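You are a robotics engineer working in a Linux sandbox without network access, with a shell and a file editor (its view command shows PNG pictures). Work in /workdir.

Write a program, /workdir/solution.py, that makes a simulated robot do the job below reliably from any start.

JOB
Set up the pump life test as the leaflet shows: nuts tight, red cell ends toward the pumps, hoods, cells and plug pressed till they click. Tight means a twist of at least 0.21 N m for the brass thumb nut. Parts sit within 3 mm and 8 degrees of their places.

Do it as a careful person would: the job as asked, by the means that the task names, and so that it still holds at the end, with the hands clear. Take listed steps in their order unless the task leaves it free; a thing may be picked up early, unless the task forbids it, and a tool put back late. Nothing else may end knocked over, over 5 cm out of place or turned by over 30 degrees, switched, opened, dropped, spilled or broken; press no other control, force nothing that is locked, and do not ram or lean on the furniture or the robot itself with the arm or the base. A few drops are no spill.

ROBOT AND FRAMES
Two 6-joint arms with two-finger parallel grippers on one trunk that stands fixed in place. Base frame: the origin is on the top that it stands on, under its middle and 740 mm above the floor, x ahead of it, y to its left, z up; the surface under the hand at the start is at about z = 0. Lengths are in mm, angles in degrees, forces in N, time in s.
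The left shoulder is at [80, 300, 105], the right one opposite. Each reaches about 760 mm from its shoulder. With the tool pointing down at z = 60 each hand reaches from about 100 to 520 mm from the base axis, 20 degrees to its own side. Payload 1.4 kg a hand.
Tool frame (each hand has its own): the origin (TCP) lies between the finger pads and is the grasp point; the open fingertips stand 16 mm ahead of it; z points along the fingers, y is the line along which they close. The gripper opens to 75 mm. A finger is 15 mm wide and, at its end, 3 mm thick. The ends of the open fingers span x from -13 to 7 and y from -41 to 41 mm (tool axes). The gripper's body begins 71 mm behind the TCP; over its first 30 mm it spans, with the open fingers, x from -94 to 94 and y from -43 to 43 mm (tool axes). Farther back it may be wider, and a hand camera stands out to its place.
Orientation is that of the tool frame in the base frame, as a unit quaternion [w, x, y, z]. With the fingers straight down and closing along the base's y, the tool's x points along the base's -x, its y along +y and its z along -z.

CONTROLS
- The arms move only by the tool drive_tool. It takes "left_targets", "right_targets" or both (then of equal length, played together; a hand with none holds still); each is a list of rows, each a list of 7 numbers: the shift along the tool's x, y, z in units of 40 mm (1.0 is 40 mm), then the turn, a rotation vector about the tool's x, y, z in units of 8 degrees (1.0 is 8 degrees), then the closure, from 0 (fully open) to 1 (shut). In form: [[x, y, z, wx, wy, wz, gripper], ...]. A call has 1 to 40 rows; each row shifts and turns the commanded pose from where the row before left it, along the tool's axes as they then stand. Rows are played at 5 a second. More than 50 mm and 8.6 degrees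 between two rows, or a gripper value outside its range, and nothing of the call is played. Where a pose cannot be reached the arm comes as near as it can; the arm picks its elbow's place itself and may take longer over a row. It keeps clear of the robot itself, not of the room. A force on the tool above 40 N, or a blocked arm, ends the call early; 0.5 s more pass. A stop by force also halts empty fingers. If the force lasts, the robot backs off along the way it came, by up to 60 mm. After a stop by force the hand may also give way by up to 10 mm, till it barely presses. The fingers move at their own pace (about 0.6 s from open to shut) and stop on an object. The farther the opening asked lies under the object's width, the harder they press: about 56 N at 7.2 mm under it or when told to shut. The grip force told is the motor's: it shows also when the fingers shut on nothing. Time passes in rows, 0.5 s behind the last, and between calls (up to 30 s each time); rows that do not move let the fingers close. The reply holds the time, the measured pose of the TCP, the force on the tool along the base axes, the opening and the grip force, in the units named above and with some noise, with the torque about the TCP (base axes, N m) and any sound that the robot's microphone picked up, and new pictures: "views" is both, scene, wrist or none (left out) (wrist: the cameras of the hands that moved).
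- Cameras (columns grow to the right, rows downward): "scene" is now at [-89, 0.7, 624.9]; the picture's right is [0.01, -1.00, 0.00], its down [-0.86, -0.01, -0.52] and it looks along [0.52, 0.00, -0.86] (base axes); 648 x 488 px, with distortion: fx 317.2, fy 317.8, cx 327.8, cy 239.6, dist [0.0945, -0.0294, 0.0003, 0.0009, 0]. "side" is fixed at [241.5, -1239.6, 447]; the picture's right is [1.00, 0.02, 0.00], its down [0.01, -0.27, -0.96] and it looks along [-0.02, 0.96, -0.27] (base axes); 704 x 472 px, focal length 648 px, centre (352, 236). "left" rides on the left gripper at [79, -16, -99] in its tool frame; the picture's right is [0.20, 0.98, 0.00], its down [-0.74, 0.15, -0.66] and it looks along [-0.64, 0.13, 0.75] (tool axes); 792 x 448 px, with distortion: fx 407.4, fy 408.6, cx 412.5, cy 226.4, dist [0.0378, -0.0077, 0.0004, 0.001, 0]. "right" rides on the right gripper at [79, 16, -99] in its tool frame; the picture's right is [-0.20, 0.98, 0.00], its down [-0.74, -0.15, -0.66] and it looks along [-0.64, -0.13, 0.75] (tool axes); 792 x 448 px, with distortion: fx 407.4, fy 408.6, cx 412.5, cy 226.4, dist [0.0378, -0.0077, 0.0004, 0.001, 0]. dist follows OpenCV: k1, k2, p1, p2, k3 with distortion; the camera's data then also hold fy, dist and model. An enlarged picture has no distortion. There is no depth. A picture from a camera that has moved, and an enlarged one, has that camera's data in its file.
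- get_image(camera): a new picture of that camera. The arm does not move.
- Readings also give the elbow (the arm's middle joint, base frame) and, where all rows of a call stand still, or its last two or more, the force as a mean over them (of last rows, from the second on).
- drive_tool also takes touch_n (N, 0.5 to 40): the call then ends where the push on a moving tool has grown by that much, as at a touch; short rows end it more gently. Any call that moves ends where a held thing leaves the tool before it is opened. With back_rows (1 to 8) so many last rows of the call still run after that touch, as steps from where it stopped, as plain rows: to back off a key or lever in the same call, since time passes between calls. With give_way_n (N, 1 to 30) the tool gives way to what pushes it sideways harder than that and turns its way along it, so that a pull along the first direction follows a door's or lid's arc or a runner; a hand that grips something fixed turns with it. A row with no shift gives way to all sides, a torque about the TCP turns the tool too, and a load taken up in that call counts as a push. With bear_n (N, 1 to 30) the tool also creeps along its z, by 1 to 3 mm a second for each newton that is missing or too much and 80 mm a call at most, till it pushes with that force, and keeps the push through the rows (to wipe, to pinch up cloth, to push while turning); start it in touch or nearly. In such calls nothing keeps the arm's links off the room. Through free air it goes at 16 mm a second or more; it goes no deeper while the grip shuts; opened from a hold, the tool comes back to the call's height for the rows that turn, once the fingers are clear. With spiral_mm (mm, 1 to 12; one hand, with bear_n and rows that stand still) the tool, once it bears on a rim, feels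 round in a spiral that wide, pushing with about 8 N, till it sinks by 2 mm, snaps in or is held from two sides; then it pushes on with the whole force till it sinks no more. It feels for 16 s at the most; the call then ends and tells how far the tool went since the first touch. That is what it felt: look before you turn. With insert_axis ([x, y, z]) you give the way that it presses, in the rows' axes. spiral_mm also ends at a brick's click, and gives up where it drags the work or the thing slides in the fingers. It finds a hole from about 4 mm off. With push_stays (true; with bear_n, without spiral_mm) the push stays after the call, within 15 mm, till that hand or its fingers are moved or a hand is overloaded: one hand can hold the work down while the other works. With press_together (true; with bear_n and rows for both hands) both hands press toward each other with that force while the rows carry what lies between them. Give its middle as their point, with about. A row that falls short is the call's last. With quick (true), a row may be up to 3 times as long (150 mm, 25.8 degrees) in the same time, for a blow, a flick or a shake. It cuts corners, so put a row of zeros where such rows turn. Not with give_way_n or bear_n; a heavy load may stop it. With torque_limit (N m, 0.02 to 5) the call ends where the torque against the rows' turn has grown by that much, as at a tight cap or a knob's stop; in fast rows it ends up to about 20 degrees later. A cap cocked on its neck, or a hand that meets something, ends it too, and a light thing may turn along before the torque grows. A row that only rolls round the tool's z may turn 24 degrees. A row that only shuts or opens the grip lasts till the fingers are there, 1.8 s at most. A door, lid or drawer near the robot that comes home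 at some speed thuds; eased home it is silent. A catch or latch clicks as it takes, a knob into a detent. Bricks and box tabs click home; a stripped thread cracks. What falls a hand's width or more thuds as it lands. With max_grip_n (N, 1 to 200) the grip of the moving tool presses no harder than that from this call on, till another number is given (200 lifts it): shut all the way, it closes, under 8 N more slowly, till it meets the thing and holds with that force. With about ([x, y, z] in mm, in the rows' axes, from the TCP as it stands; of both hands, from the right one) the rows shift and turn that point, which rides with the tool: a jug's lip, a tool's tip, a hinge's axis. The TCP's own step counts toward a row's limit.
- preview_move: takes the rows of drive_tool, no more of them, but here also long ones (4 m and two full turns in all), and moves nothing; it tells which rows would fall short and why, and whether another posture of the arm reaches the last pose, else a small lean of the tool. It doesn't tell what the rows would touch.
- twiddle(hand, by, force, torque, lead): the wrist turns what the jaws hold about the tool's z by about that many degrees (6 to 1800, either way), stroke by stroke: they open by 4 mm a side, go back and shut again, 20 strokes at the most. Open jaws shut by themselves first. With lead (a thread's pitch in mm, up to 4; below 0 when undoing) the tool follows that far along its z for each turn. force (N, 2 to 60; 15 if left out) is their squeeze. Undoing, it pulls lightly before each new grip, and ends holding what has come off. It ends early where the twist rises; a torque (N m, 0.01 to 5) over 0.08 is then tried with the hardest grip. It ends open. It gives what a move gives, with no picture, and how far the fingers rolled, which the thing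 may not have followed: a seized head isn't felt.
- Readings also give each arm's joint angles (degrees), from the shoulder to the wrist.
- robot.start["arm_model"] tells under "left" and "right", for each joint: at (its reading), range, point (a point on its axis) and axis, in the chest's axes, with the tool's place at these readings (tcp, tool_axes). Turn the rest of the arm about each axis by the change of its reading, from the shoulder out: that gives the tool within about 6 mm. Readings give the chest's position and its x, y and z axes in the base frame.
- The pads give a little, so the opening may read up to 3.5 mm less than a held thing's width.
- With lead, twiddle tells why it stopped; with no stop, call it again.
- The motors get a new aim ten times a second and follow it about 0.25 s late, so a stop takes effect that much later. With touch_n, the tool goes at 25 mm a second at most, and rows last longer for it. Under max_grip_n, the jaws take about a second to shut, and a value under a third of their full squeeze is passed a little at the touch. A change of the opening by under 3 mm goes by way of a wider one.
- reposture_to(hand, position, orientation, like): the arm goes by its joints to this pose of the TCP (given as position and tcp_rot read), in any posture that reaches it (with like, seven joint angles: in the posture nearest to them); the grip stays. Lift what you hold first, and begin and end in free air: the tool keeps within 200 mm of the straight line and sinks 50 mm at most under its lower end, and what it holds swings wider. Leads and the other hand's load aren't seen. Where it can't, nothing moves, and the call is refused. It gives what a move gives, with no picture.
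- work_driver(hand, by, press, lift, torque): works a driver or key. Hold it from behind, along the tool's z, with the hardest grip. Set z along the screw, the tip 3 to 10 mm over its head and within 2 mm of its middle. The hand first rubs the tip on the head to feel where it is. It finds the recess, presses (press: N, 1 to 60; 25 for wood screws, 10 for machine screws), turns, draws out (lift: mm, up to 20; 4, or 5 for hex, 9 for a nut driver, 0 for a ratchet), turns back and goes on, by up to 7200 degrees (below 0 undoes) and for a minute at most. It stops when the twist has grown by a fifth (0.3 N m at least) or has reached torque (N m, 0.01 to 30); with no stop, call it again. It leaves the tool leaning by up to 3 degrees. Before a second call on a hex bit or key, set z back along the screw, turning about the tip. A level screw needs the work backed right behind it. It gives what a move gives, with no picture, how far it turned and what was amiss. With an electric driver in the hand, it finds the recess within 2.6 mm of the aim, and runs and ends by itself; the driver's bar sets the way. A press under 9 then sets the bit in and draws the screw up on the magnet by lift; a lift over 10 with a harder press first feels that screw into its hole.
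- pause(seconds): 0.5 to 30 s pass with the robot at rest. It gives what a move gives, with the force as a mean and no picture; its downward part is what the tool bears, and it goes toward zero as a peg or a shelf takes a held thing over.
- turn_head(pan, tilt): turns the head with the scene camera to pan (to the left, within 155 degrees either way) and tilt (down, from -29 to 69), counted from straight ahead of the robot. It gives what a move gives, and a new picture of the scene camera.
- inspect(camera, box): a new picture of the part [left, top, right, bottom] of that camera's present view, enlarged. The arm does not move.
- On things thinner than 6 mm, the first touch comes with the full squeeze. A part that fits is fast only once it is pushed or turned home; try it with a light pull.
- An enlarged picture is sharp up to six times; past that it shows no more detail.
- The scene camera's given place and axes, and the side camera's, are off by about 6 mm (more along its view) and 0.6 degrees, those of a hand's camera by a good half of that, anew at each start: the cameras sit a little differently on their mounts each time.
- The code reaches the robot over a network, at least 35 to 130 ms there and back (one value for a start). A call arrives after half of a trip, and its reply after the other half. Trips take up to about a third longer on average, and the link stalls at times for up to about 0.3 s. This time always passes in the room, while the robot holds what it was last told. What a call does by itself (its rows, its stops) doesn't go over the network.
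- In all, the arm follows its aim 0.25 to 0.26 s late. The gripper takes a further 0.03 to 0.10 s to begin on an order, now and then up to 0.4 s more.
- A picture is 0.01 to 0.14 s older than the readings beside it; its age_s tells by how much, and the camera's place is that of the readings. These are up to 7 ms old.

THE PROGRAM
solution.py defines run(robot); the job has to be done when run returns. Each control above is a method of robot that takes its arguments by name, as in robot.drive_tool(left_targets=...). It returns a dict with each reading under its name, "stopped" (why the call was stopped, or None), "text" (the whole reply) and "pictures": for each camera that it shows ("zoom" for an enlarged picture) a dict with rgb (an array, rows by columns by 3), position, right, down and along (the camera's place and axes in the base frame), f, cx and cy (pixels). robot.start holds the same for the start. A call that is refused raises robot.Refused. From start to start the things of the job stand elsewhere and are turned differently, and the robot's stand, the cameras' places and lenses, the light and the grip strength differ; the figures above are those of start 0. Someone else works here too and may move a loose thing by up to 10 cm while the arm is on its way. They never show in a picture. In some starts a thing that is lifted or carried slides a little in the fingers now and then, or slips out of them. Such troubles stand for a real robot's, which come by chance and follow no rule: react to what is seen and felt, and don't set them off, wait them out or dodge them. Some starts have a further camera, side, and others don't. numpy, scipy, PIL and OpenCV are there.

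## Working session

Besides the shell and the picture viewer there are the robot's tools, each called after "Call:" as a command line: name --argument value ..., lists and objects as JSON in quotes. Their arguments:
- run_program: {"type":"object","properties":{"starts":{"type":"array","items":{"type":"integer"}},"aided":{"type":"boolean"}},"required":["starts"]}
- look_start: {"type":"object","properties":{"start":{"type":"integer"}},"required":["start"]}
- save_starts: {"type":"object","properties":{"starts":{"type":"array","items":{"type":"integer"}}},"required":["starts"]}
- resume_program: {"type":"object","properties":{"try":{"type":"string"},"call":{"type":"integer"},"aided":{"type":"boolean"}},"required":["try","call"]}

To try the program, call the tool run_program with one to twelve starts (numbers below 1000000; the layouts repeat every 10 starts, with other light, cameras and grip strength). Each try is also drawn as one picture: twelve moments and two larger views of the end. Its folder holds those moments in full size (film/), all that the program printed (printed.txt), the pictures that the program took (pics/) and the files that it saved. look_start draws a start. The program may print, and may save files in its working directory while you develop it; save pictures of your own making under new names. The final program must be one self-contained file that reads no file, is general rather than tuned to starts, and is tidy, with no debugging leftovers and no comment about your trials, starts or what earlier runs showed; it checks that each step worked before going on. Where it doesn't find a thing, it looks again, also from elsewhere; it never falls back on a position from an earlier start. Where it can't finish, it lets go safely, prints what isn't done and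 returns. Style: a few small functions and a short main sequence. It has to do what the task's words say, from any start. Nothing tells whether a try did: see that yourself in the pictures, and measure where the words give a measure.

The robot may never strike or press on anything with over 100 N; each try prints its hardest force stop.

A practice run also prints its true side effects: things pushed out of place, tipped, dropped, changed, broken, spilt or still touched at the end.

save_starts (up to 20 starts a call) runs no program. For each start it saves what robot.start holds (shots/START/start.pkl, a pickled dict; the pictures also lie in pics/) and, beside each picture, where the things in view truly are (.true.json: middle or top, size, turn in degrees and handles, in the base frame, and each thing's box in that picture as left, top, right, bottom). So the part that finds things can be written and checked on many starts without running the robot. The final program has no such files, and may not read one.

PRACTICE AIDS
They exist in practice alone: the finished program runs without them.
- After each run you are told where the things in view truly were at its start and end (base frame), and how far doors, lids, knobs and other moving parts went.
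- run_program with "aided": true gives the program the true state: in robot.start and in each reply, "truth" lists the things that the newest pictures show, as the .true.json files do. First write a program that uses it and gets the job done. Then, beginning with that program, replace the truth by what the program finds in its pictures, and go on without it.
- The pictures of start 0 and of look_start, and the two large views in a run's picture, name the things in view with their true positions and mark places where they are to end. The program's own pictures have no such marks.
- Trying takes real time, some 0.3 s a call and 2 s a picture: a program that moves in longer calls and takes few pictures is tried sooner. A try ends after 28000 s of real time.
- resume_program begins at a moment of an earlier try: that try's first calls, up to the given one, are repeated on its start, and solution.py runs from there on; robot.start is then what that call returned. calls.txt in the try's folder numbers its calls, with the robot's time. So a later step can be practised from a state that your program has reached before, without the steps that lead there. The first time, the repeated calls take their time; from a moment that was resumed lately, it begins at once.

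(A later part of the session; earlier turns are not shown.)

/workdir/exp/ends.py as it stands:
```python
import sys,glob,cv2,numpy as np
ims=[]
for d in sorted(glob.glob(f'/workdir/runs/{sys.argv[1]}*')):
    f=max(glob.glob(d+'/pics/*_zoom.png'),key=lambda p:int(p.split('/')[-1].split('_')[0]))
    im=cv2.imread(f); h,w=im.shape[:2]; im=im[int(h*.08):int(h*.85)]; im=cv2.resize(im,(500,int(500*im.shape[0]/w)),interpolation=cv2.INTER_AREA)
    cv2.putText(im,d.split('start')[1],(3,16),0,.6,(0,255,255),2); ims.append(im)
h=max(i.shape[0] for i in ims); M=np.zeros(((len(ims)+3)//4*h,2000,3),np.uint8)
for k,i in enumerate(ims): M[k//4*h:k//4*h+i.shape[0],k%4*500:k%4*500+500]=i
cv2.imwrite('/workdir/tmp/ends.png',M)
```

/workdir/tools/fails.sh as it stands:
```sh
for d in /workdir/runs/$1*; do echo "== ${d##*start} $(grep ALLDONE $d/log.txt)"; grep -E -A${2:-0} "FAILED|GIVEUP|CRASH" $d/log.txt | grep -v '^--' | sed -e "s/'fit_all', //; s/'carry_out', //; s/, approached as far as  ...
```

Call:
run_program --starts '[240,241,242,243,244,245,246,247]'

```text
start 240: the program ran to its end; ended at 4305 s after 3132 calls; force stops 0; side effects: none; picture: runs/021_start240/film.png
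truly, at the start (base frame, mm): clamp bar middle [470.0, -3.0, 20.0], turned -89.0 degrees; contact socket middle [166.0, 268.0, 13.0], turned -88.0 degrees; green-banded pump middle [390.0, 275.0, 55.0], turned -90.0 degrees; contact socket middle [151.0, 137.0, 13.0], turned -119.0 degrees; green-banded pump middle [450.0, 275.0, 55.0], turned -20.0 degrees; contact socket middle [300.0, 299.0, 13.0], turned -96.0 degrees; green-banded pump middle [390.0, 215.0, 55.0], turned 50.0 degrees; contact socket middle [294.0, 186.0, 13.0], turned -80.0 degrees; green-banded pump middle [450.0, 215.0, 55.0], turned 120.0 degrees; blue battery cell middle [450.0, -198.0, 13.0], turned -90.0 degrees; mist hood middle [119.0, -139.0, 25.0], turned -59.0 degrees; blue battery cell middle [450.0, -244.0, 13.0], turned 90.0 degrees; mist hood middle [174.0, -175.0, 25.0], turned -73.0 degrees; blue battery cell middle [450.0, -290.0, 13.0], turned 90.0 degrees; mist hood middle [288.0, -196.0, 25.0], turned -112.0 degrees; blue battery cell middle [450.0, -336.0, 13.0], turned -90.0 degrees
truly, at the end (base frame, mm): clamp bar middle [350.0, -6.0, 86.0], turned -90.0 degrees; contact socket middle [351.0, 69.0, 25.0], turned 174.0 degrees; green-banded pump middle [351.0, 69.0, 65.0], turned 179.0 degrees; contact socket middle [349.0, 20.0, 25.0], turned -131.0 degrees; green-banded pump middle [350.0, -31.0, 65.0], turned -89.0 degrees; contact socket middle [349.0, -79.0, 25.0], turned -147.0 degrees; green-banded pump middle [349.0, -79.0, 65.0], turned 39.0 degrees; contact socket middle [350.0, -30.0, 25.0], turned -104.0 degrees; green-banded pump middle [349.0, 21.0, 65.0], turned 109.0 degrees; blue battery cell middle [274.0, 20.0, 22.0], turned -90.0 degrees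; mist hood middle [350.0, 69.0, 112.0], turned -167.0 degrees; blue battery cell middle [274.0, -80.0, 22.0], turned -90.0 degrees; mist hood middle [350.0, 19.0, 112.0], turned -40.0 degrees; blue battery cell middle [274.0, -30.0, 22.0], turned -90.0 degrees; mist hood middle [350.0, -31.0, 112.0], turned -91.0 degrees; blue battery cell middle [274.0, 70.0, 22.0], turned -91.0 degrees
Trying again, as TEST socket.
Trying again, as TEST pump.
Trying again, as TEST nut.
Trying again, as the nut is no longer where it was.
Trying again, as no loose nut was found.
Trying again, as the nut is no longer where it was.
GIVEUP nut no loose nut was found
Trying again, as TEST hood.
Trying again, as the hood does not sit in its place.
Trying again, as TEST cell.
Trying again, as TEST plug.
Trying again, as the plug does not go into its place.
Trying again, as the plug does not go into its place.
Trying again, as the plug does not go into its place.
Trying again, as the plug does not go into its place.
Trying again, as the plug does not go into its place.
Trying again, as the plug does not go into its place.
GIVEUP plug the plug does not go into its place
The pump life test is set up.

start 241: the program ran to its end; ended at 2722 s after 1801 calls; force stops 0; side effects: none; picture: runs/021_start241/film.png
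truly, at the start (base frame, mm): clamp bar middle [420.0, 45.0, 20.0], turned -90.0 degrees; contact socket middle [137.0, 330.0, 13.0], turned -82.0 degrees; green-banded pump middle [340.0, 325.0, 55.0], turned -90.0 degrees; contact socket middle [131.0, 213.0, 13.0], turned -100.0 degrees; green-banded pump middle [400.0, 325.0, 55.0], turned -20.0 degrees; contact socket middle [194.0, 246.0, 13.0], turned -68.0 degrees; green-banded pump middle [340.0, 265.0, 55.0], turned 50.0 degrees; contact socket middle [267.0, 269.0, 13.0], turned -95.0 degrees; green-banded pump middle [400.0, 265.0, 55.0], turned 120.0 degrees; blue battery cell middle [400.0, -148.0, 13.0], turned -90.0 degrees; mist hood middle [148.0, -124.0, 25.0], turned -82.0 degrees; blue battery cell middle [400.0, -194.0, 13.0], turned 90.0 degrees; mist hood middle [151.0, -254.0, 25.0], turned -53.0 degrees; blue battery cell middle [403.0, -255.0, 13.0], turned 90.0 degrees; mist hood middle [154.0, -180.0, 25.0], turned -86.0 degrees; blue battery cell middle [400.0, -286.0, 13.0], turned -90.0 degrees
truly, at the end (base frame, mm): clamp bar middle [300.0, 44.0, 86.0], turned -90.0 degrees; contact socket middle [299.0, 120.0, 25.0], turned -124.0 degrees; green-banded pump middle [299.0, 71.0, 65.0], turned -167.0 degrees; contact socket middle [300.0, 70.0, 25.0], turned -144.0 degrees; green-banded pump middle [299.0, 20.0, 65.0], turned -95.0 degrees; contact socket middle [300.0, 20.0, 25.0], turned -139.0 degrees; green-banded pump middle [299.0, -30.0, 65.0], turned 33.0 degrees; contact socket middle [299.0, -30.0, 25.0], turned -17.0 degrees; green-banded pump middle [299.0, 119.0, 65.0], turned 29.0 degrees; blue battery cell middle [224.0, 20.0, 22.0], turned -90.0 degrees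; mist hood middle [300.0, 119.0, 112.0], turned 7.0 degrees; blue battery cell middle [224.0, -30.0, 22.0], turned -90.0 degrees; mist hood middle [299.0, -31.0, 112.0], turned 123.0 degrees; blue battery cell middle [224.0, 120.0, 22.0], turned -90.0 degrees; mist hood middle [300.0, 19.0, 112.0], turned -65.0 degrees; blue battery cell middle [224.0, 70.0, 22.0], turned 90.0 degrees
Trying again, as TEST socket.
Trying again, as TEST pump.
Trying again, as TEST nut.
Trying again, as the nut does not go into its place.
Trying again, as no loose nut was found.
GIVEUP nut no loose nut was found
Trying again, as TEST hood.
Trying again, as TEST cell.
Trying again, as TEST plug.
The pump life test is set up.

start 242: the program ran to its end; ended at 2005 s after 1358 calls; force stops 0; side effects: none; picture: runs/021_start242/film.png
truly, at the start (base frame, mm): clamp bar middle [470.0, -5.0, 20.0], turned -90.0 degrees; contact socket middle [150.0, 241.0, 13.0], turned -88.0 degrees; green-banded pump middle [390.0, 275.0, 55.0], turned -90.0 degrees; contact socket middle [156.0, 110.0, 13.0], turned -78.0 degrees; green-banded pump middle [450.0, 275.0, 55.0], turned -20.0 degrees; contact socket middle [277.0, 271.0, 13.0], turned -68.0 degrees; green-banded pump middle [390.0, 215.0, 55.0], turned 50.0 degrees; contact socket middle [291.0, 204.0, 13.0], turned -85.0 degrees; green-banded pump middle [450.0, 215.0, 55.0], turned 120.0 degrees; blue battery cell middle [450.0, -198.0, 13.0], turned -90.0 degrees; mist hood middle [181.0, -186.0, 25.0], turned -56.0 degrees; blue battery cell middle [450.0, -244.0, 13.0], turned 90.0 degrees; mist hood middle [238.0, -269.0, 25.0], turned -76.0 degrees; blue battery cell middle [457.0, -275.0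, 13.0], turned 90.0 degrees; mist hood middle [351.0, -194.0, 25.0], turned -92.0 degrees; blue battery cell middle [439.0, -336.0, 13.0], turned -91.0 degrees
truly, at the end (base frame, mm): clamp bar middle [349.0, -5.0, 86.0], turned -90.0 degrees; contact socket middle [350.0, 71.0, 25.0], turned 171.0 degrees; green-banded pump middle [349.0, 71.0, 65.0], turned -102.0 degrees; contact socket middle [350.0, -30.0, 25.0], turned -74.0 degrees; green-banded pump middle [349.0, -29.0, 65.0], turned -86.0 degrees; contact socket middle [350.0, 20.0, 25.0], turned -130.0 degrees; green-banded pump middle [348.0, -79.0, 65.0], turned -18.0 degrees; contact socket middle [349.0, -80.0, 25.0], turned -153.0 degrees; green-banded pump middle [350.0, 20.0, 65.0], turned 95.0 degrees; blue battery cell middle [274.0, -30.0, 22.0], turned -90.0 degrees; mist hood middle [349.0, -30.0, 111.0], turned -27.0 degrees; blue battery cell middle [274.0, 70.0, 22.0], turned -90.0 degrees; mist hood middle [349.0, 20.0, 111.0], turned -21.0 degrees; blue battery cell middle [274.0, -80.0, 22.0], turned -90.0 degrees; mist hood middle [349.0, -80.0, 111.0], turned -67.0 degrees; blue battery cell middle [274.0, 20.0, 22.0], turned 90.0 degrees
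Trying again, as TEST socket.
Trying again, as TEST pump.
Trying again, as TEST nut.
Trying again, as TEST hood.
Trying again, as the hood does not come up.
Trying again, as the hood does not sit in its place.
Trying again, as TEST cell.
Trying again, as TEST plug.
The pump life test is set up.

start 243: the program ran to its end; ended at 1683 s after 1331 calls; force stops 0; side effects: none; picture: runs/021_start243/film.png
truly, at the start (base frame, mm): clamp bar middle [473.0, -3.0, 20.0], turned -90.0 degrees; contact socket middle [155.0, 184.0, 13.0], turned -80.0 degrees; green-banded pump middle [390.0, 275.0, 55.0], turned -90.0 degrees; contact socket middle [154.0, 97.0, 13.0], turned -81.0 degrees; green-banded pump middle [450.0, 275.0, 55.0], turned -20.0 degrees; contact socket middle [196.0, 301.0, 13.0], turned -113.0 degrees; green-banded pump middle [390.0, 215.0, 55.0], turned 50.0 degrees; contact socket middle [236.0, 228.0, 13.0], turned -100.0 degrees; green-banded pump middle [450.0, 215.0, 55.0], turned 120.0 degrees; blue battery cell middle [450.0, -198.0, 13.0], turned -90.0 degrees; mist hood middle [155.0, -158.0, 25.0], turned -51.0 degrees; blue battery cell middle [437.0, -259.0, 13.0], turned 89.0 degrees; mist hood middle [245.0, -293.0, 25.0], turned -64.0 degrees; blue battery cell middle [450.0, -290.0, 13.0], turned 90.0 degrees; mist hood middle [378.0, -214.0, 25.0], turned -86.0 degrees; blue battery cell middle [450.0, -336.0, 13.0], turned -90.0 degrees
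truly, at the end (base frame, mm): clamp bar middle [349.0, -5.0, 86.0], turned -90.0 degrees; contact socket middle [349.0, 20.0, 25.0], turned -116.0 degrees; green-banded pump middle [350.0, 70.0, 65.0], turned -108.0 degrees; contact socket middle [350.0, 71.0, 25.0], turned -142.0 degrees; green-banded pump middle [349.0, -31.0, 65.0], turned -92.0 degrees; contact socket middle [349.0, -30.0, 25.0], turned 164.0 degrees; green-banded pump middle [349.0, -79.0, 65.0], turned -18.0 degrees; contact socket middle [350.0, -79.0, 25.0], turned -157.0 degrees; green-banded pump middle [350.0, 20.0, 65.0], turned 96.0 degrees; blue battery cell middle [274.0, 20.0, 22.0], turned -90.0 degrees; mist hood middle [349.0, 70.0, 112.0], turned -2.0 degrees; blue battery cell middle [274.0, -30.0, 22.0], turned -90.0 degrees; mist hood middle [349.0, 20.0, 112.0], turned 2.0 degrees; blue battery cell middle [274.0, -80.0, 22.0], turned -90.0 degrees; mist hood middle [349.0, -80.0, 112.0], turned -55.0 degrees; blue battery cell middle [274.0, 70.0, 22.0], turned 90.0 degrees
Trying again, as TEST socket.
Trying again, as TEST pump.
Trying again, as TEST nut.
Trying again, as no nut can be gripped.
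GIVEUP nut no nut can be gripped
Trying again, as TEST hood.
Trying again, as TEST cell.
Trying again, as TEST plug.
The pump life test is set up.

start 244: the program ran to its end; ended at 2241 s after 1624 calls; force stops 0; side effects: none; picture: runs/021_start244/film.png
truly, at the start (base frame, mm): clamp bar middle [420.0, 45.0, 20.0], turned -90.0 degrees; contact socket middle [200.0, 329.0, 13.0], turned -85.0 degrees; green-banded pump middle [340.0, 325.0, 55.0], turned -90.0 degrees; contact socket middle [115.0, 199.0, 13.0], turned -104.0 degrees; green-banded pump middle [400.0, 325.0, 55.0], turned -20.0 degrees; contact socket middle [198.0, 267.0, 13.0], turned -125.0 degrees; green-banded pump middle [340.0, 265.0, 55.0], turned 50.0 degrees; contact socket middle [273.0, 301.0, 13.0], turned -91.0 degrees; green-banded pump middle [400.0, 265.0, 55.0], turned 120.0 degrees; blue battery cell middle [400.0, -148.0, 13.0], turned -90.0 degrees; mist hood middle [104.0, -43.0, 25.0], turned -104.0 degrees; blue battery cell middle [400.0, -194.0, 13.0], turned 90.0 degrees; mist hood middle [90.0, -123.0, 25.0], turned -95.0 degrees; blue battery cell middle [400.0, -240.0, 13.0], turned 90.0 degrees; mist hood middle [181.0, -149.0, 25.0], turned -62.0 degrees; blue battery cell middle [399.0, -286.0, 13.0], turned -91.0 degrees
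truly, at the end (base frame, mm): clamp bar middle [420.0, 45.0, 20.0], turned -90.0 degrees; contact socket middle [299.0, 20.0, 25.0], turned 164.0 degrees; green-banded pump middle [203.0, 293.0, 12.0], turned 120.0 degrees; contact socket middle [299.0, 120.0, 25.0], turned -148.0 degrees; green-banded pump middle [299.0, 71.0, 65.0], turned -57.0 degrees; contact socket middle [300.0, 71.0, 25.0], turned 166.0 degrees; green-banded pump middle [299.0, -31.0, 65.0], turned -15.0 degrees; contact socket middle [300.0, -31.0, 25.0], turned -112.0 degrees; green-banded pump middle [299.0, 19.0, 65.0], turned 40.0 degrees; blue battery cell middle [224.0, -30.0, 22.0], turned -90.0 degrees; mist hood middle [104.0, -43.0, 25.0], turned -104.0 degrees; blue battery cell middle [224.0, 70.0, 22.0], turned -90.0 degrees; mist hood middle [90.0, -123.0, 25.0], turned -95.0 degrees; blue battery cell middle [224.0, 120.0, 22.0], turned -90.0 degrees; mist hood middle [181.0, -149.0, 25.0], turned -62.0 degrees; blue battery cell middle [224.0, 20.0, 22.0], turned -90.0 degrees
Trying again, as TEST socket.
Trying again, as TEST pump.
Trying again, as no loose pump was found.
GIVEUP pump no loose pump was found
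Trying again, as TEST cell.
Trying again, as the cell is no longer where it was.
Trying again, as TEST plug.
The pump life test is set up.

start 245: the program ran to its end; ended at 2764 s after 2233 calls; force stops 0; side effects: none; picture: runs/021_start245/film.png
truly, at the start (base frame, mm): clamp bar middle [470.0, 45.0, 20.0], turned -90.0 degrees; contact socket middle [154.0, 260.0, 13.0], turned -80.0 degrees; green-banded pump middle [390.0, 325.0, 55.0], turned -90.0 degrees; contact socket middle [178.0, 147.0, 13.0], turned -76.0 degrees; green-banded pump middle [450.0, 325.0, 55.0], turned -20.0 degrees; contact socket middle [222.0, 313.0, 13.0], turned -51.0 degrees; green-banded pump middle [390.0, 265.0, 55.0], turned 50.0 degrees; contact socket middle [294.0, 294.0, 13.0], turned -68.0 degrees; green-banded pump middle [450.0, 265.0, 55.0], turned 120.0 degrees; blue battery cell middle [450.0, -148.0, 13.0], turned -90.0 degrees; mist hood middle [109.0, -60.0, 25.0], turned -58.0 degrees; blue battery cell middle [451.0, -213.0, 13.0], turned 90.0 degrees; mist hood middle [127.0, -223.0, 25.0], turned -59.0 degrees; blue battery cell middle [450.0, -240.0, 13.0], turned 90.0 degrees; mist hood middle [360.0, -166.0, 25.0], turned -68.0 degrees; blue battery cell middle [450.0, -286.0, 13.0], turned -90.0 degrees
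truly, at the end (base frame, mm): clamp bar middle [350.0, 45.0, 86.0], turned -90.0 degrees; contact socket middle [349.0, 120.0, 25.0], turned -172.0 degrees; green-banded pump middle [350.0, -30.0, 65.0], turned -165.0 degrees; contact socket middle [349.0, 20.0, 25.0], turned -85.0 degrees; green-banded pump middle [349.0, 119.0, 65.0], turned -45.0 degrees; contact socket middle [350.0, 70.0, 25.0], turned -134.0 degrees; green-banded pump middle [349.0, 21.0, 65.0], turned 2.0 degrees; contact socket middle [350.0, -30.0, 25.0], turned -92.0 degrees; green-banded pump middle [349.0, 69.0, 65.0], turned 92.0 degrees; blue battery cell middle [274.0, 70.0, 22.0], turned -91.0 degrees; mist hood middle [350.0, 120.0, 111.0], turned 11.0 degrees; blue battery cell middle [274.0, 20.0, 22.0], turned -90.0 degrees; mist hood middle [350.0, -30.0, 111.0], turned -149.0 degrees; blue battery cell middle [274.0, 120.0, 22.0], turned -90.0 degrees; mist hood middle [350.0, 20.0, 111.0], turned -47.0 degrees; blue battery cell middle [446.0, -70.0, 7.0], turned 89.0 degrees
Trying again, as TEST socket.
Trying again, as TEST pump.
Trying again, as TEST nut.
Trying again, as the nut is no longer where it was.
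Trying again, as TEST hood.
Trying again, as TEST cell.
Trying again, as no cell can be gripped.
GIVEUP cell no cell can be gripped
Trying again, as TEST plug.
The pump life test is set up.

start 246: the program ran to its end; ended at 3143 s after 2728 calls; force stops 0; side effects: none; picture: runs/021_start246/film.png
truly, at the start (base frame, mm): clamp bar middle [470.0, -5.0, 20.0], turned -90.0 degrees; contact socket middle [165.0, 239.0, 13.0], turned -95.0 degrees; green-banded pump middle [390.0, 275.0, 55.0], turned -90.0 degrees; contact socket middle [115.0, 79.0, 13.0], turned -99.0 degrees; green-banded pump middle [450.0, 275.0, 55.0], turned -20.0 degrees; contact socket middle [234.0, 282.0, 13.0], turned -62.0 degrees; green-banded pump middle [390.0, 215.0, 55.0], turned 50.0 degrees; contact socket middle [260.0, 195.0, 13.0], turned -126.0 degrees; green-banded pump middle [450.0, 215.0, 55.0], turned 120.0 degrees; blue battery cell middle [450.0, -198.0, 13.0], turned -90.0 degrees; mist hood middle [163.0, -139.0, 25.0], turned -107.0 degrees; blue battery cell middle [450.0, -244.0, 13.0], turned 90.0 degrees; mist hood middle [119.0, -206.0, 25.0], turned -96.0 degrees; blue battery cell middle [450.0, -305.0, 13.0], turned 90.0 degrees; mist hood middle [238.0, -231.0, 25.0], turned -85.0 degrees; blue battery cell middle [450.0, -336.0, 13.0], turned -90.0 degrees
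truly, at the end (base frame, mm): clamp bar middle [349.0, -5.0, 86.0], turned -90.0 degrees; contact socket middle [350.0, 70.0, 25.0], turned -178.0 degrees; green-banded pump middle [351.0, 70.0, 65.0], turned -106.0 degrees; contact socket middle [350.0, -31.0, 25.0], turned -67.0 degrees; green-banded pump middle [350.0, -31.0, 65.0], turned -94.0 degrees; contact socket middle [350.0, 20.0, 25.0], turned -133.0 degrees; green-banded pump middle [350.0, -81.0, 65.0], turned -7.0 degrees; contact socket middle [351.0, -80.0, 25.0], turned -172.0 degrees; green-banded pump middle [350.0, 21.0, 65.0], turned 94.0 degrees; blue battery cell middle [431.0, -134.0, 7.0], turned -84.0 degrees; mist hood middle [349.0, 70.0, 112.0], turned 132.0 degrees; blue battery cell middle [274.0, 70.0, 22.0], turned -90.0 degrees; mist hood middle [349.0, -80.0, 112.0], turned -46.0 degrees; blue battery cell middle [450.0, -305.0, 13.0], turned 90.0 degrees; mist hood middle [349.0, -30.0, 112.0], turned -55.0 degrees; blue battery cell middle [274.0, 20.0, 22.0], turned -90.0 degrees
Trying again, as TEST socket.
Trying again, as TEST pump.
Trying again, as TEST nut.
Trying again, as no loose nut was found.
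GIVEUP nut no loose nut was found
Trying again, as TEST hood.
Trying again, as TEST cell.
Trying again, as the cell is no longer where it was.
Trying again, as the cell is no longer where it was.
Trying again, as the cell is no longer where it was.
Trying again, as the cell is no longer where it was.
Trying again, as the cell is no longer where it was.
Trying again, as the cell is no longer where it was.
GIVEUP cell the cell is no longer where it was
Trying again, as TEST plug.
The pump life test is set up.

start 247: the program ran to its end; ended at 3315 s after 2038 calls; force stops 0; side effects: lt hood0 on the floor; picture: runs/021_start247/film.png
truly, at the start (base frame, mm): clamp bar middle [470.0, -5.0, 20.0], turned -90.0 degrees; contact socket middle [168.0, 270.0, 13.0], turned -96.0 degrees; green-banded pump middle [390.0, 275.0, 55.0], turned -90.0 degrees; contact socket middle [177.0, 146.0, 13.0], turned -78.0 degrees; green-banded pump middle [450.0, 275.0, 55.0], turned -20.0 degrees; contact socket middle [222.0, 250.0, 13.0], turned -79.0 degrees; green-banded pump middle [390.0, 215.0, 55.0], turned 50.0 degrees; contact socket middle [294.0, 246.0, 13.0], turned -72.0 degrees; green-banded pump middle [450.0, 215.0, 55.0], turned 120.0 degrees; blue battery cell middle [450.0, -198.0, 13.0], turned -90.0 degrees; mist hood middle [138.0, -160.0, 25.0], turned -110.0 degrees; blue battery cell middle [450.0, -244.0, 13.0], turned 90.0 degrees; mist hood middle [226.0, -219.0, 25.0], turned -98.0 degrees; blue battery cell middle [450.0, -290.0, 13.0], turned 90.0 degrees; mist hood middle [284.0, -222.0, 25.0], turned -102.0 degrees; blue battery cell middle [450.0, -336.0, 13.0], turned -90.0 degrees
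truly, at the end (base frame, mm): clamp bar middle [349.0, -5.0, 86.0], turned -90.0 degrees; contact socket middle [349.0, 71.0, 25.0], turned 151.0 degrees; green-banded pump middle [350.0, -81.0, 65.0], turned 134.0 degrees; contact socket middle [350.0, -31.0, 25.0], turned -92.0 degrees; green-banded pump middle [349.0, 20.0, 65.0], turned -44.0 degrees; contact socket middle [350.0, 20.0, 25.0], turned -136.0 degrees; green-banded pump middle [350.0, -31.0, 65.0], turned -5.0 degrees; contact socket middle [349.0, -81.0, 25.0], turned -115.0 degrees; green-banded pump middle [349.0, 71.0, 65.0], turned 96.0 degrees; blue battery cell middle [274.0, 70.0, 22.0], turned -90.0 degrees; mist hood middle [642.0, 238.0, -725.0], turned -108.0 degrees; blue battery cell middle [450.0, -244.0, 13.0], turned 90.0 degrees; mist hood middle [226.0, -219.0, 25.0], turned -98.0 degrees; blue battery cell middle [155.0, -9.0, 7.0], turned 149.0 degrees; mist hood middle [349.0, 70.0, 111.0], turned -76.0 degrees; blue battery cell middle [274.0, 20.0, 22.0], turned -90.0 degrees
od.
While withdrawing, the left arm has no free way.
While withdrawing, the left arm has no free way.
Trying again, as the left arm has no free way.
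While withdrawing, the left arm has no free way.
While withdrawing, the left arm has no free way.
Trying again, as the left arm has no free way.
While withdrawing, the left arm has no free way.
While withdrawing, the left arm has no free way.
Trying again, as the left arm has no free way.
While withdrawing, the left arm has no free way.
While withdrawing, the left arm has no free way.
Trying again, as the left arm has no free way.
While withdrawing, the left arm has no free way.
While withdrawing, the left arm has no free way.
Trying again, as the left arm has no free way.
While withdrawing, the left arm has no free way.
While withdrawing, the left arm has no free way.
Trying again, as the left arm has no free way.
While withdrawing, the left arm has no free way.
While withdrawing, the left arm has no free way.
GIVEUP hood the left arm has no free way
While withdrawing, the left arm has no free way.
While withdrawing, the left arm has no free way.
While withdrawing, the left arm has no free way.
While withdrawing, the left arm has no free way.
Trying again, as TEST cell.
While withdrawing, the left arm has no free way.
While withdrawing, the left arm has no free way.
Trying again, as the left arm has no free way.
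While withdrawing, the left arm has no free way.
While withdrawing, the left arm has no free way.
Trying again, as the left arm has no free way.
While withdrawing, the left arm has no free way.
While withdrawing, the left arm has no free way.
Trying again, as the left arm has no free way.
While withdrawing, the left arm has no free way.
While withdrawing, the left arm has no free way.
Trying again, as the left arm has no free way.
While withdrawing, the left arm has no free way.
While withdrawing, the left arm has no free way.
Trying again, as the left arm has no free way.
While withdrawing, the left arm has no free way.
While withdrawing, the left arm has no free way.
Trying again, as the left arm has no free way.
While withdrawing, the left arm has no free way.
While withdrawing, the left arm has no free way.
GIVEUP cell the left arm has no free way
While withdrawing, the left arm has no free way.
While withdrawing, the left arm has no free way.
While withdrawing, the left arm has no free way.
While withdrawing, the left arm has no free way.
Trying again, as TEST plug.
The pump life test is set up.
```

```bash
cd /workdir && python3 exp/ends.py 021; bash tools/fails.sh 021 | grep -v "no free way" | cut -c1-130
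```

```text
== 240 [3132 4305s 3355r] ALLDONE {'nut': 1, 'plug': 1}
[101 105s 93r] FAILED TEST socket [seat, insert, line_up, reach, travel]
[254 310s 281r] FAILED TEST pump [seat, insert, line_up, reach, travel]
[451 597s 501r] FAILED TEST nut [put_down, line_up, reach, travel]
[869 1216s 954r] FAILED the nut is no longer where it was [take, refind]
[1019 1431s 1107r] FAILED no loose nut was found [next_move, next_move]
[1030 1442s 1118r] FAILED the nut is no longer where it was [take, refind]
[1174 1637s 1268r] GIVEUP nut no loose nut was found
[1197 1664s 1289r] FAILED TEST hood [seat, insert, line_up, reach, travel]
[1367 1985s 1592r] FAILED the hood does not sit in its place [seat]
[1509 2177s 1734r] FAILED TEST cell [seat, insert, line_up, reach, travel]
[2016 2644s 2129r] FAILED TEST plug [seat, insert, line_up, reach, travel]
[2185 2897s 2327r] FAILED the plug does not go into its place [seat, insert]
[2411 3232s 2558r] FAILED the plug does not go into its place [seat, insert]
[2558 3449s 2721r] FAILED the plug does not go into its place [seat, insert]
[2697 3656s 2874r] FAILED the plug does not go into its place [seat, insert]
[2843 3878s 3036r] FAILED the plug does not go into its place [seat, insert]
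[2980 4081s 3180r] FAILED the plug does not go into its place [seat, insert]
[3117 4283s 3340r] FAILED the plug does not go into its place [seat, insert]
[3131 4305s 3354r] GIVEUP plug the plug does not go into its place
== 241 [1801 2722s 2349r] ALLDONE {'nut': 1}
[99 107s 95r] FAILED TEST socket [seat, insert, line_up, reach, travel]
[575 1001s 1084r] FAILED TEST pump [seat, insert, line_up, reach, travel]
[759 1279s 1285r] FAILED TEST nut [put_down, line_up, reach, travel]
[1093 1813s 1678r] FAILED the nut does not go into its place [seat, insert]
[1208 1971s 1788r] FAILED no loose nut was found [next_move, next_move]
[1299 2098s 1880r] GIVEUP nut no loose nut was found
[1321 2123s 1900r] FAILED TEST hood [seat, insert, line_up, reach, travel]
[1473 2340s 2054r] FAILED TEST cell [seat, insert, line_up, reach, travel]
[1762 2670s 2318r] FAILED TEST plug [seat, insert, line_up, reach, travel]
== 242 [1358 2005s 1637r] ALLDONE {}
[100 109s 96r] FAILED TEST socket [seat, insert, line_up, reach, travel]
[254 341s 294r] FAILED TEST pump [seat, insert, line_up, reach, travel]
[447 632s 514r] FAILED TEST nut [put_down, line_up, reach, travel]
[685 1054s 825r] FAILED TEST hood [seat, insert, line_up, reach, travel]
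[737 1170s 934r] FAILED the hood does not come up [seat, lift]
[822 1348s 1089r] FAILED the hood does not sit in its place [seat]
[963 1551s 1245r] FAILED TEST cell [seat, insert, line_up, reach, travel]
[1298 1920s 1579r] FAILED TEST plug [seat, insert, line_up, reach, travel]
== 243 [1331 1682s 1397r] ALLDONE {'nut': 1}
[99 106s 93r] FAILED TEST socket [seat, insert, line_up, reach, travel]
[240 309s 275r] FAILED TEST pump [seat, insert, line_up, reach, travel]
[430 582s 489r] FAILED TEST nut [put_down, line_up, reach, travel]
[583 826s 684r] FAILED no nut can be gripped [next_move, next_move]
[592 826s 700r] GIVEUP nut no nut can be gripped
[611 857s 716r] FAILED TEST hood [seat, insert, line_up, reach, travel]
[750 1059s 867r] FAILED TEST cell [seat, insert, line_up, reach, travel]
[1292 1627s 1363r] FAILED TEST plug [seat, insert, line_up, reach, travel]
== 244 [1624 2241s 2126r] ALLDONE {'pump': 1, 'bar': 1, 'nut': 2, 'hood': 4}
[99 108s 98r] FAILED TEST socket [seat, insert, line_up, reach, travel]
[426 697s 826r] FAILED TEST pump [seat, insert, line_up, reach, travel]
[866 1458s 1400r] FAILED no loose pump was found [next_move, next_move]
[945 1596s 1508r] GIVEUP pump no loose pump was found
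[962 1618s 1525r] FAILED TEST cell [seat, insert, line_up, reach, travel]
[1076 1727s 1638r] FAILED the cell is no longer where it was [take, refind]
[1583 2184s 2091r] FAILED TEST plug [seat, insert, line_up, reach, travel]
== 245 [2233 2764s 2456r] ALLDONE {'cell': 1}
[97 105s 92r] FAILED TEST socket [seat, insert, line_up, reach, travel]
[379 580s 647r] FAILED TEST pump [seat, insert, line_up, reach, travel]
[572 860s 850r] FAILED TEST nut [seat, insert, line_up, reach, travel]
[731 1076s 1018r] FAILED the nut is no longer where it was [take, refind]
[1149 1755s 1506r] FAILED TEST hood [seat, insert, line_up, reach, travel]
[1296 1963s 1673r] FAILED TEST cell [seat, insert, line_up, reach, travel]
[2042 2563s 2313r] FAILED no cell can be gripped [next_move, next_move]
[2182 2646s 2415r] GIVEUP cell no cell can be gripped
[2197 2714s 2427r] FAILED TEST plug [seat, insert, line_up, reach, travel]
== 246 [2728 3143s 2619r] ALLDONE {'nut': 1, 'cell': 2}
[99 102s 90r] FAILED TEST socket [seat, insert, line_up, reach, travel]
[252 308s 270r] FAILED TEST pump [seat, insert, line_up, reach, travel]
[453 614s 486r] FAILED TEST nut [put_down, line_up, reach, travel]
[821 1225s 941r] FAILED no loose nut was found [next_move, next_move]
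[900 1349s 1043r] GIVEUP nut no loose nut was found
[923 1377s 1067r] FAILED TEST hood [seat, insert, line_up, reach, travel]
[1236 1869s 1500r] FAILED TEST cell [seat, insert, line_up, reach, travel]
[1359 1960s 1594r] FAILED the cell is no longer where it was [take, refind]
[1482 2051s 1683r] FAILED the cell is no longer where it was [take, refind]
[1605 2142s 1774r] FAILED the cell is no longer where it was [take, refind]
[1728 2235s 1867r] FAILED the cell is no longer where it was [take, refind]
[2362 2780s 2354r] FAILED the cell is no longer where it was [take, refind]
[2515 2921s 2467r] FAILED the cell is no longer where it was [take, refind]
[2668 3062s 2570r] FAILED the cell is no longer where it was [take, refind]
[2673 3072s 2574r] GIVEUP cell the cell is no longer where it was
[2687 3085s 2583r] FAILED TEST plug [seat, insert, line_up, reach, travel]
== 247 [2038 3315s 3259r] ALLDONE {'hood': 3, 'cell': 2}
[100 110s 98r] FAILED TEST socket [seat, insert, line_up, reach, travel]
[302 427s 448r] FAILED TEST pump [seat, insert, line_up, reach, travel]
[352 512s 503r] FAILED the pump does not come up [lift]
[618 923s 802r] FAILED TEST nut [put_down, line_up, reach, travel]
[668 971s 845r] FAILED a part slipped out of the fingers [seat, insert, line_up, reach, travel, travel, move]
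[914 1408s 1151r] FAILED TEST hood [seat, insert, line_up, reach, travel]
[1433 2598s 2519r] FAILED TEST cell [seat, insert, line_up, reach, travel]
[2000 3257s 3225r] FAILED TEST plug [seat, insert, line_up, reach, travel]
```

View /workdir/tmp/ends.png

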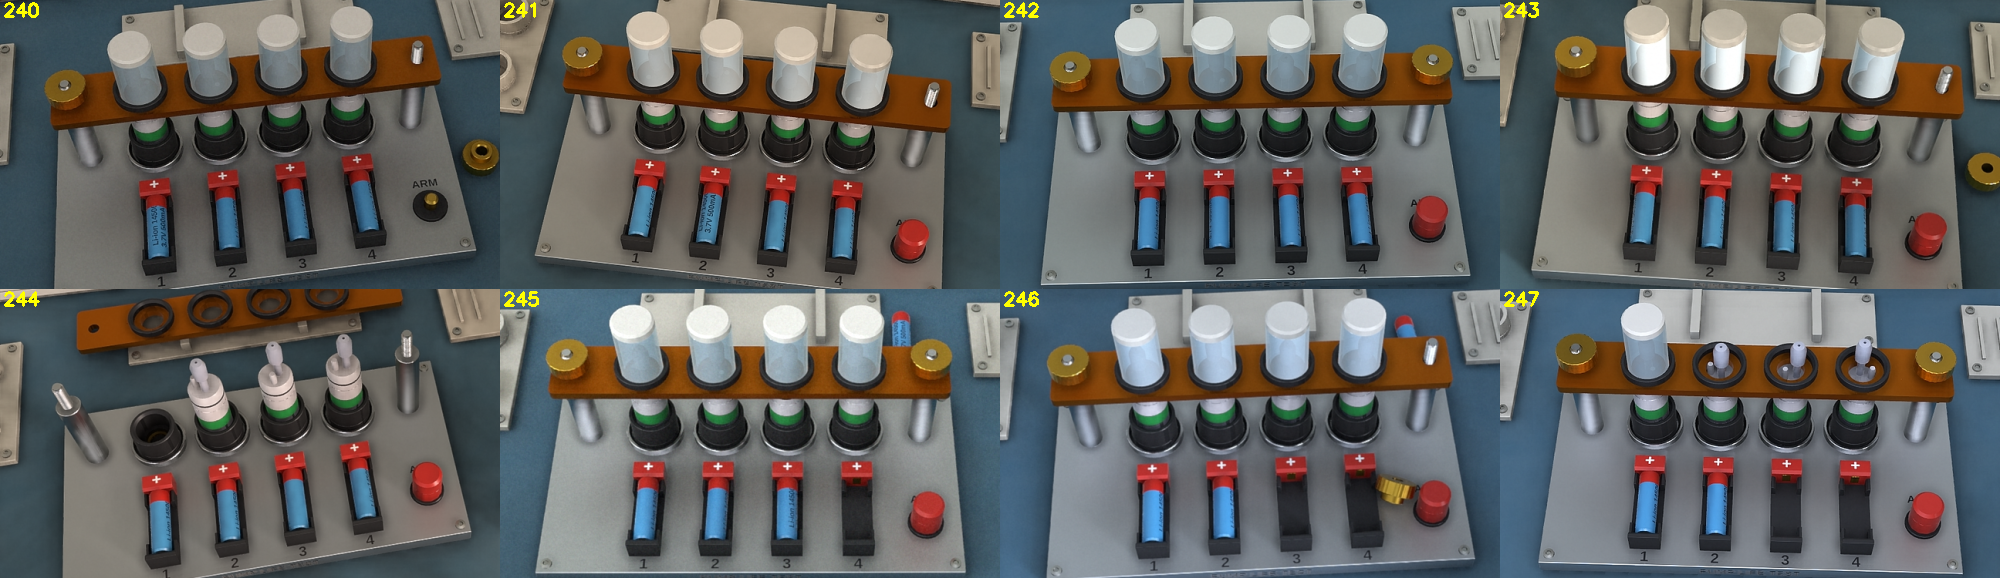

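```bash
cd /workdir && cat > tools/seg.sh <<'E'
# seg.sh run lo hi [exclude] [width]
awk -F'[][ ]' -v lo=$2 -v hi=$3 '$2>=lo && $2<=hi' /workdir/runs/$1/log.txt | grep -v -E "${4:-travel|swing|settle|drift|glide|push|force}" | sed -E 's/^\[([0-9]+) [^]]*\]/\1/; s/ +/ /g' | cut -c1-${5:-150}
E
bash tools/seg.sh 021_start247 914 1120 | awk '!/no free way/ || c++<3' | head -60
```

```text
914 REPLY {'heard': 'thud, thud'} F [ 3.1 -2.5 2.2] M [ 0. -0.01 -0.04] gap 32.0
914 DROP hood 7 13 [281.22 -11.55 137.33]
915 REPLY {'heard': 'thud, thud, thud'} F [ 1.6 -2.8 2.4] M [0.04 0.02 0. ] gap 0.0
922 parts [('hood', 224, -210), ('hood', 282, -212), ('hood', 370, -216), ('cell', 448, -186), ('cell', 448, -232), ('cell', 449, -324), ('cell', 448,
926 SEATED hood 0.07 [ 0.27 0.16 1.01 -0. 0. -0. ] 5.74
930 SEATED hood 0.14 [ 0.05 0.31 -0.49 -0. 0. 0. ] 12.33
930 stray 0.63 39.07 [ 367.63 -214.92 65.72] [-0.02 0.06 -1. ]
945 examine 0.46 41.48 [ 368.71 -217.23 93.14] [ 0. 0.03 -1. ] [ 0.62 -0.68 -1.07 -1.42 -0.59 -8.09]
945 examine 0.5 43.38 [ 369.74 -217.21 92.03] [ 0.01 0.06 -1. ] [ 1.65 -0.66 -2.19 0.11 -1.65 6.01]
945 examine 0.43 33.2 [ 371.09 -217.77 91.16] [-0.03 0.06 -1. ] [ 3. -1.23 -3.05 0.04 0.7 0.99]
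945 examine 0.13 10.65 [ 368.77 -215.42 48.12] [-0.03 -0.05 1. ] [ 1.38 -1.31 -3.37 -0.2 -3.06 8.27]
945 examine 0.3 29.87 [ 367.16 -214.08 51.57] [ 0.01 -0.05 1. ] [-0.24 0.03 0.08 -0.31 -0.33 -1.04]
945 examine 0.19 17.17 [ 369.78 -215.1 48.24] [-0. -0.04 1. ] [ 2.39 -0.99 -3.25 -0.71 -1.15 2.21]
945 stray 0.6 34.33 [ 220.27 -206.36 70.15] [ 0.02 -0.04 -1. ]
957 examine 0.44 32.9 [ 224.22 -208.05 91.48] [ 0.01 -0.04 -1. ] [ 4.62 -2.79 -7.19 -0.12 0.8 0.29]
957 examine 0.51 47.13 [ 224.52 -209.4 91. ] [-0.01 -0.01 -1. ] [ 4.92 -4.15 -7.66 1.8 2.18 4.18]
957 examine 0.4 36.94 [ 224.55 -209.44 90.89] [-0.01 -0.01 -1. ] [ 0.03 -0.04 -0.11 0.09 -0.12 -0.27]
957 examine 0.25 23.99 [ 223.96 -209.19 50.92] [-0.01 0.03 1. ] [ 3.36 -2.27 -4.99 0.45 0.9 0.66]
957 examine 0.28 26.47 [ 223.58 -209.82 49.39] [-0.04 0.03 1. ] [ 2.98 -2.9 -6.52 0.53 -0.82 0.03]
957 examine 0.23 23.0 [ 224.06 -210.02 48.82] [-0.03 0.03 1. ] [ 3.46 -3.1 -7.09 0.6 -0.63 -1.28]
957 stray 0.61 33.0 [ 231.15 -214.04 57.45] [-0.82 0.55 0.17]
969 examine 0.27 19.0 [ 266.32 -238.08 31.43] [-0.81 0.55 0.18] [ 11.86 -8.27 -21.22 -0.11 1.21 0.17]
969 examine 0.09 7.91 [ 258.81 -233.07 44.39] [-0.81 0.55 0.17] [ 4.35 -3.27 -8.26 -0.62 0.85 0. ]
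969 examine 0.13 12.87 [ 255.53 -231.59 49.68] [-0.81 0.57 0.17] [ 1.07 -1.78 -2.98 -1.35 0.96 -0.67]
969 examine 0.12 12.32 [ 210.02 -198.5 76.25] [ 0.83 -0.53 -0.18] [-9.49 7.67 16.41 3.22 -1.27 0.72]
969 examine 0.2 20.0 [ 213.78 -196.98 80.37] [ 0.88 -0.48 -0.06] [-5.73 9.19 20.52 -2.58 -5.49 5.51]
969 examine 0.14 11.1 [ 231.17 -206.56 50.29] [ 0.89 -0.44 -0.1 ] [11.66 -0.39 -9.56 -2.05 -3.61 7.87]
969 stray 0.68 38.82 [289.6 405.75 18.77] [-0.05 1. 0.07]
984 examine 0.17 17.37 [290.11 376.51 18.39] [-0.04 1. 0.06] [-1.04 -0.81 1.73 -1.03 -0.04 -0.61]
984 examine 0.01 1.0 [292.37 378.54 14.7 ] [-0.05 1. 0.07] [ 1.22 1.21 -1.96 0.04 -0.11 0.02]
984 examine 0.01 1.51 [290.69 376.89 17.39] [-0.06 1. 0.08] [-0.45 -0.44 0.73 0.07 0.03 0.05]
984 examine 0.12 11.98 [290.14 421.73 17.69] [ 0.03 -1. -0.04] [ 1.31 1.79 -2.13 -1.92 -0.4 -1.3 ]
984 examine 0.0 0.0 [288.83 419.95 19.82] [ 0.05 -1. -0.07] [ 0. 0. 0. 0. -0. 0.]
984 examine 0.01 1.05 [288.95 420.26 19.63] [ 0.05 -1. -0.06] [ 0.12 0.31 -0.19 -0.7 -0.12 -0.46]
984 stray 0.66 37.11 [292.25 428.22 14.22] [-0.06 1. 0.08]
996 examine 0.2 20.57 [283.6 389.51 29.62] [-0.01 1. 0.02] [-10.3 -10.3 17.6 -3.38 -0.56 -2.84]
996 examine 0.13 14.31 [290.41 396.05 17.56] [-0.06 0.99 0.08] [-3.5 -3.76 5.54 0.24 0.31 0.2 ]
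996 examine 0.01 0.78 [282.95 388.25 29.56] [-0.06 1. 0.08] [-10.96 -11.56 17.55 -0.07 0.99 0.05]
996 examine 0.27 25.7 [287.88 436.37 23.4 ] [ 0.12 -0.99 -0.12] [-3.53 -6.04 8.08 2.49 0.32 3.62]
996 examine 0.13 14.27 [288.41 439.28 20.03] [ 0.06 -1. -0.08] [-3.01 -3.13 4.7 0.01 0.24 -0.06]
996 examine 0.05 6.27 [274.3 422.82 42.92] [ 0.1 -0.99 -0.14] [-17.12 -19.59 27.59 3.32 2.27 2.48]
996 stray 0.78 25.0 [468.09 74.96 12.16] [-0.01 -1. -0.01]
1008 examine 0.47 27.0 [481.72 105.44 -2.18] [ 0.01 -1. 0.01] [ 13.45 1.94 -14.62 -1.17 7.93 0.69]
1008 examine 0.58 29.0 [475.78 104.62 4.79] [ 0.01 -1. 0. ] [ 7.52 1.11 -7.65 -0.6 -1.44 0.69]
1008 examine 0.57 21.0 [480.47 102.85 0.29] [ 0.01 -1. -0. ] [ 4.68 -1.77 -4.5 0.11 17.2 0.16]
1008 examine 0.09 10.56 [466.44 59.05 17.22] [0.11 0.99 0.02] [-1.56 -1.65 5.2 0.9 1.13 -6.14]
1008 examine 0.22 25.0 [465.08 60.01 16.01] [0.01 1. 0.01] [-2.92 -0.7 3.99 0.27 4.95 -0.4 ]
1008 examine 0.62 21.0 [488.98 64.4 -10.98] [-0.01 1. 0.01] [ 20.98 3.7 -23. -0.15 -0.83 0.72]
1008 stray 0.62 30.85 [ 391.48 -177.19 52.54] [-0.04 1. 0.03]
1023 examine 0.36 29.58 [ 419.51 -216.08 19.04] [-0.03 1. 0.03] [ 26.94 -10.37 -32.76 0.24 2.6 -0.18]
1023 examine 0.18 15.85 [ 410.66 -213.69 29.6 ] [-0.02 1. 0.03] [ 18.09 -7.99 -22.2 0.12 -0.95 -0.89]
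1023 examine 0.07 7.2 [ 391.87 -205.58 52.36] [-0.03 1. 0.02] [-0.7 0.13 0.56 -0.14 0.16 -0.56]
1023 examine 0.27 21.78 [ 418.05 -173.72 20.42] [ 0.06 -1. -0.05] [ 27.12 -10.77 -32.49 1.41 -1.75 1.43]
1023 examine 0.36 30.56 [ 410.14 -171.07 29.95] [ 0.03 -1. -0.03] [ 19.2 -8.12 -22.96 0.39 -11.3 -0.64]
1023 examine 0.02 2.0 [ 379.43 -158.17 66.53] [ 0.03 -1. -0.03] [-11.51 4.78 13.62 -0.03 -0.28 -0.37]
1023 stray 0.62 23.0 [464.21 -60.26 17.31] [-0. 1. -0.03]
1035 examine 0.59 17.0 [485.62 -91.77 -5.66] [ 0. 1. -0.05] [ 21.39 -2.99 -23.9 -0.92 -14.4 0.5 ]
1035 examine 0.67 39.0 [473.77 -91.69 7.85] [ 0.06 0.99 -0.1 ] [ 9.55 -2.9 -10.39 -3.72 -3.97 -3.3 ]
1035 examine 0.08 5.99 [473.36 -91.67 8.54] [ 0.06 0.99 -0.09] [-0.41 0.01 0.69 0.15 -0.44 0.19]
1035 examine 0.17 4.0 [483.33 -48.43 -4.78] [ 0.01 -1. -0.01] [ 19.12 -2.43 -21.62 2.44 -0.05 0.69]
```

```bash
cd /workdir && grep -n -m1 -B14 "no free way" runs/021_start247/log.txt | sed -E 's/ +/ /g' | cut -c1-190
```

```text
1246-[1373 2379s 2186r] examine 0.08 9.16 [388.79 65.12 104.52] [ 0.05 0.99 -0.1 ] [ 0.42 -0.66 -0.45 0.77 -1.29 0.63]
1247-[1373 2379s 2186r] examine 0.53 58.54 [389.47 64.67 103.83] [ 0.06 0.99 -0.09] [ 1.1 -1.11 -1.14 1.04 -3.61 0.39]
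1248-[1373 2379s 2186r] examine 0.02 1.64 [389.34 64.76 103.99] [ 0.06 0.99 -0.09] [-0.12 0.09 0.16 0.09 -0.31 0.11]
1249-[1373 2379s 2186r] stray 0.69 25.0 [560.26 139.21 104.33] [-0.3 -0.94 0.18]
1250-[1374 2379s 2187r] travel [-21.26 40.9 -46.63 -24.53 -0.83 -51.12] rows 15 spare [ 9.56 23.85 30. ]
1251-[1377 2384s 2189r] drift 0.0 0 [0. 0. 0. 0. 0. 0.]
1252-[1378 2384s 2189r] travel [-18.32 41.23 -47.65 -27.88 -0.82 0.95] rows 9 spare [16. 30. 30.]
1253-[1381 2388s 2192r] drift 0.0 0 [0. 0. 0. 0. 0. 0.]
1254-[1382 2388s 2192r] travel [-15.11 43.62 -51.27 -22.58 -0.78 52.69] rows 9 spare [16. 30. 30.]
1255-[1383 2390s 2196r] LATE [ -0.01 -0.29 -128.73 128.66 -0.18 -0.44]
1256-[1384 2391s 2198r] examine 0.17 18.14 [556.88 169.35 105.24] [-0.28 -0.94 0.19] [-11.87 3.4 6.17 0.81 3.13 0.28]
1257-[1384 2391s 2198r] examine 0.21 21.0 [577.34 162.34 94.4 ] [-0.3 -0.94 0.18] [ 8.59 -3.61 -4.67 0.17 -0.38 -0.39]
1258-[1384 2391s 2198r] examine 0.2 16.43 [545.75 128.87 111.84] [ 0.27 0.94 -0.19] [-10.27 3.02 4.88 -0.44 0.65 1.54]
1259-[1384 2391s 2198r] examine 0.17 13.0 [571.85 121.01 98.03] [ 0.32 0.93 -0.19] [15.83 -4.84 -8.93 1.24 5.29 -2.34]
1260:[1384 2391s 2202r] FAILED the left arm has no free way ['fit_all', 'search', '<genexpr>', 'look_round', 'park', 'travel', 'travel']
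```

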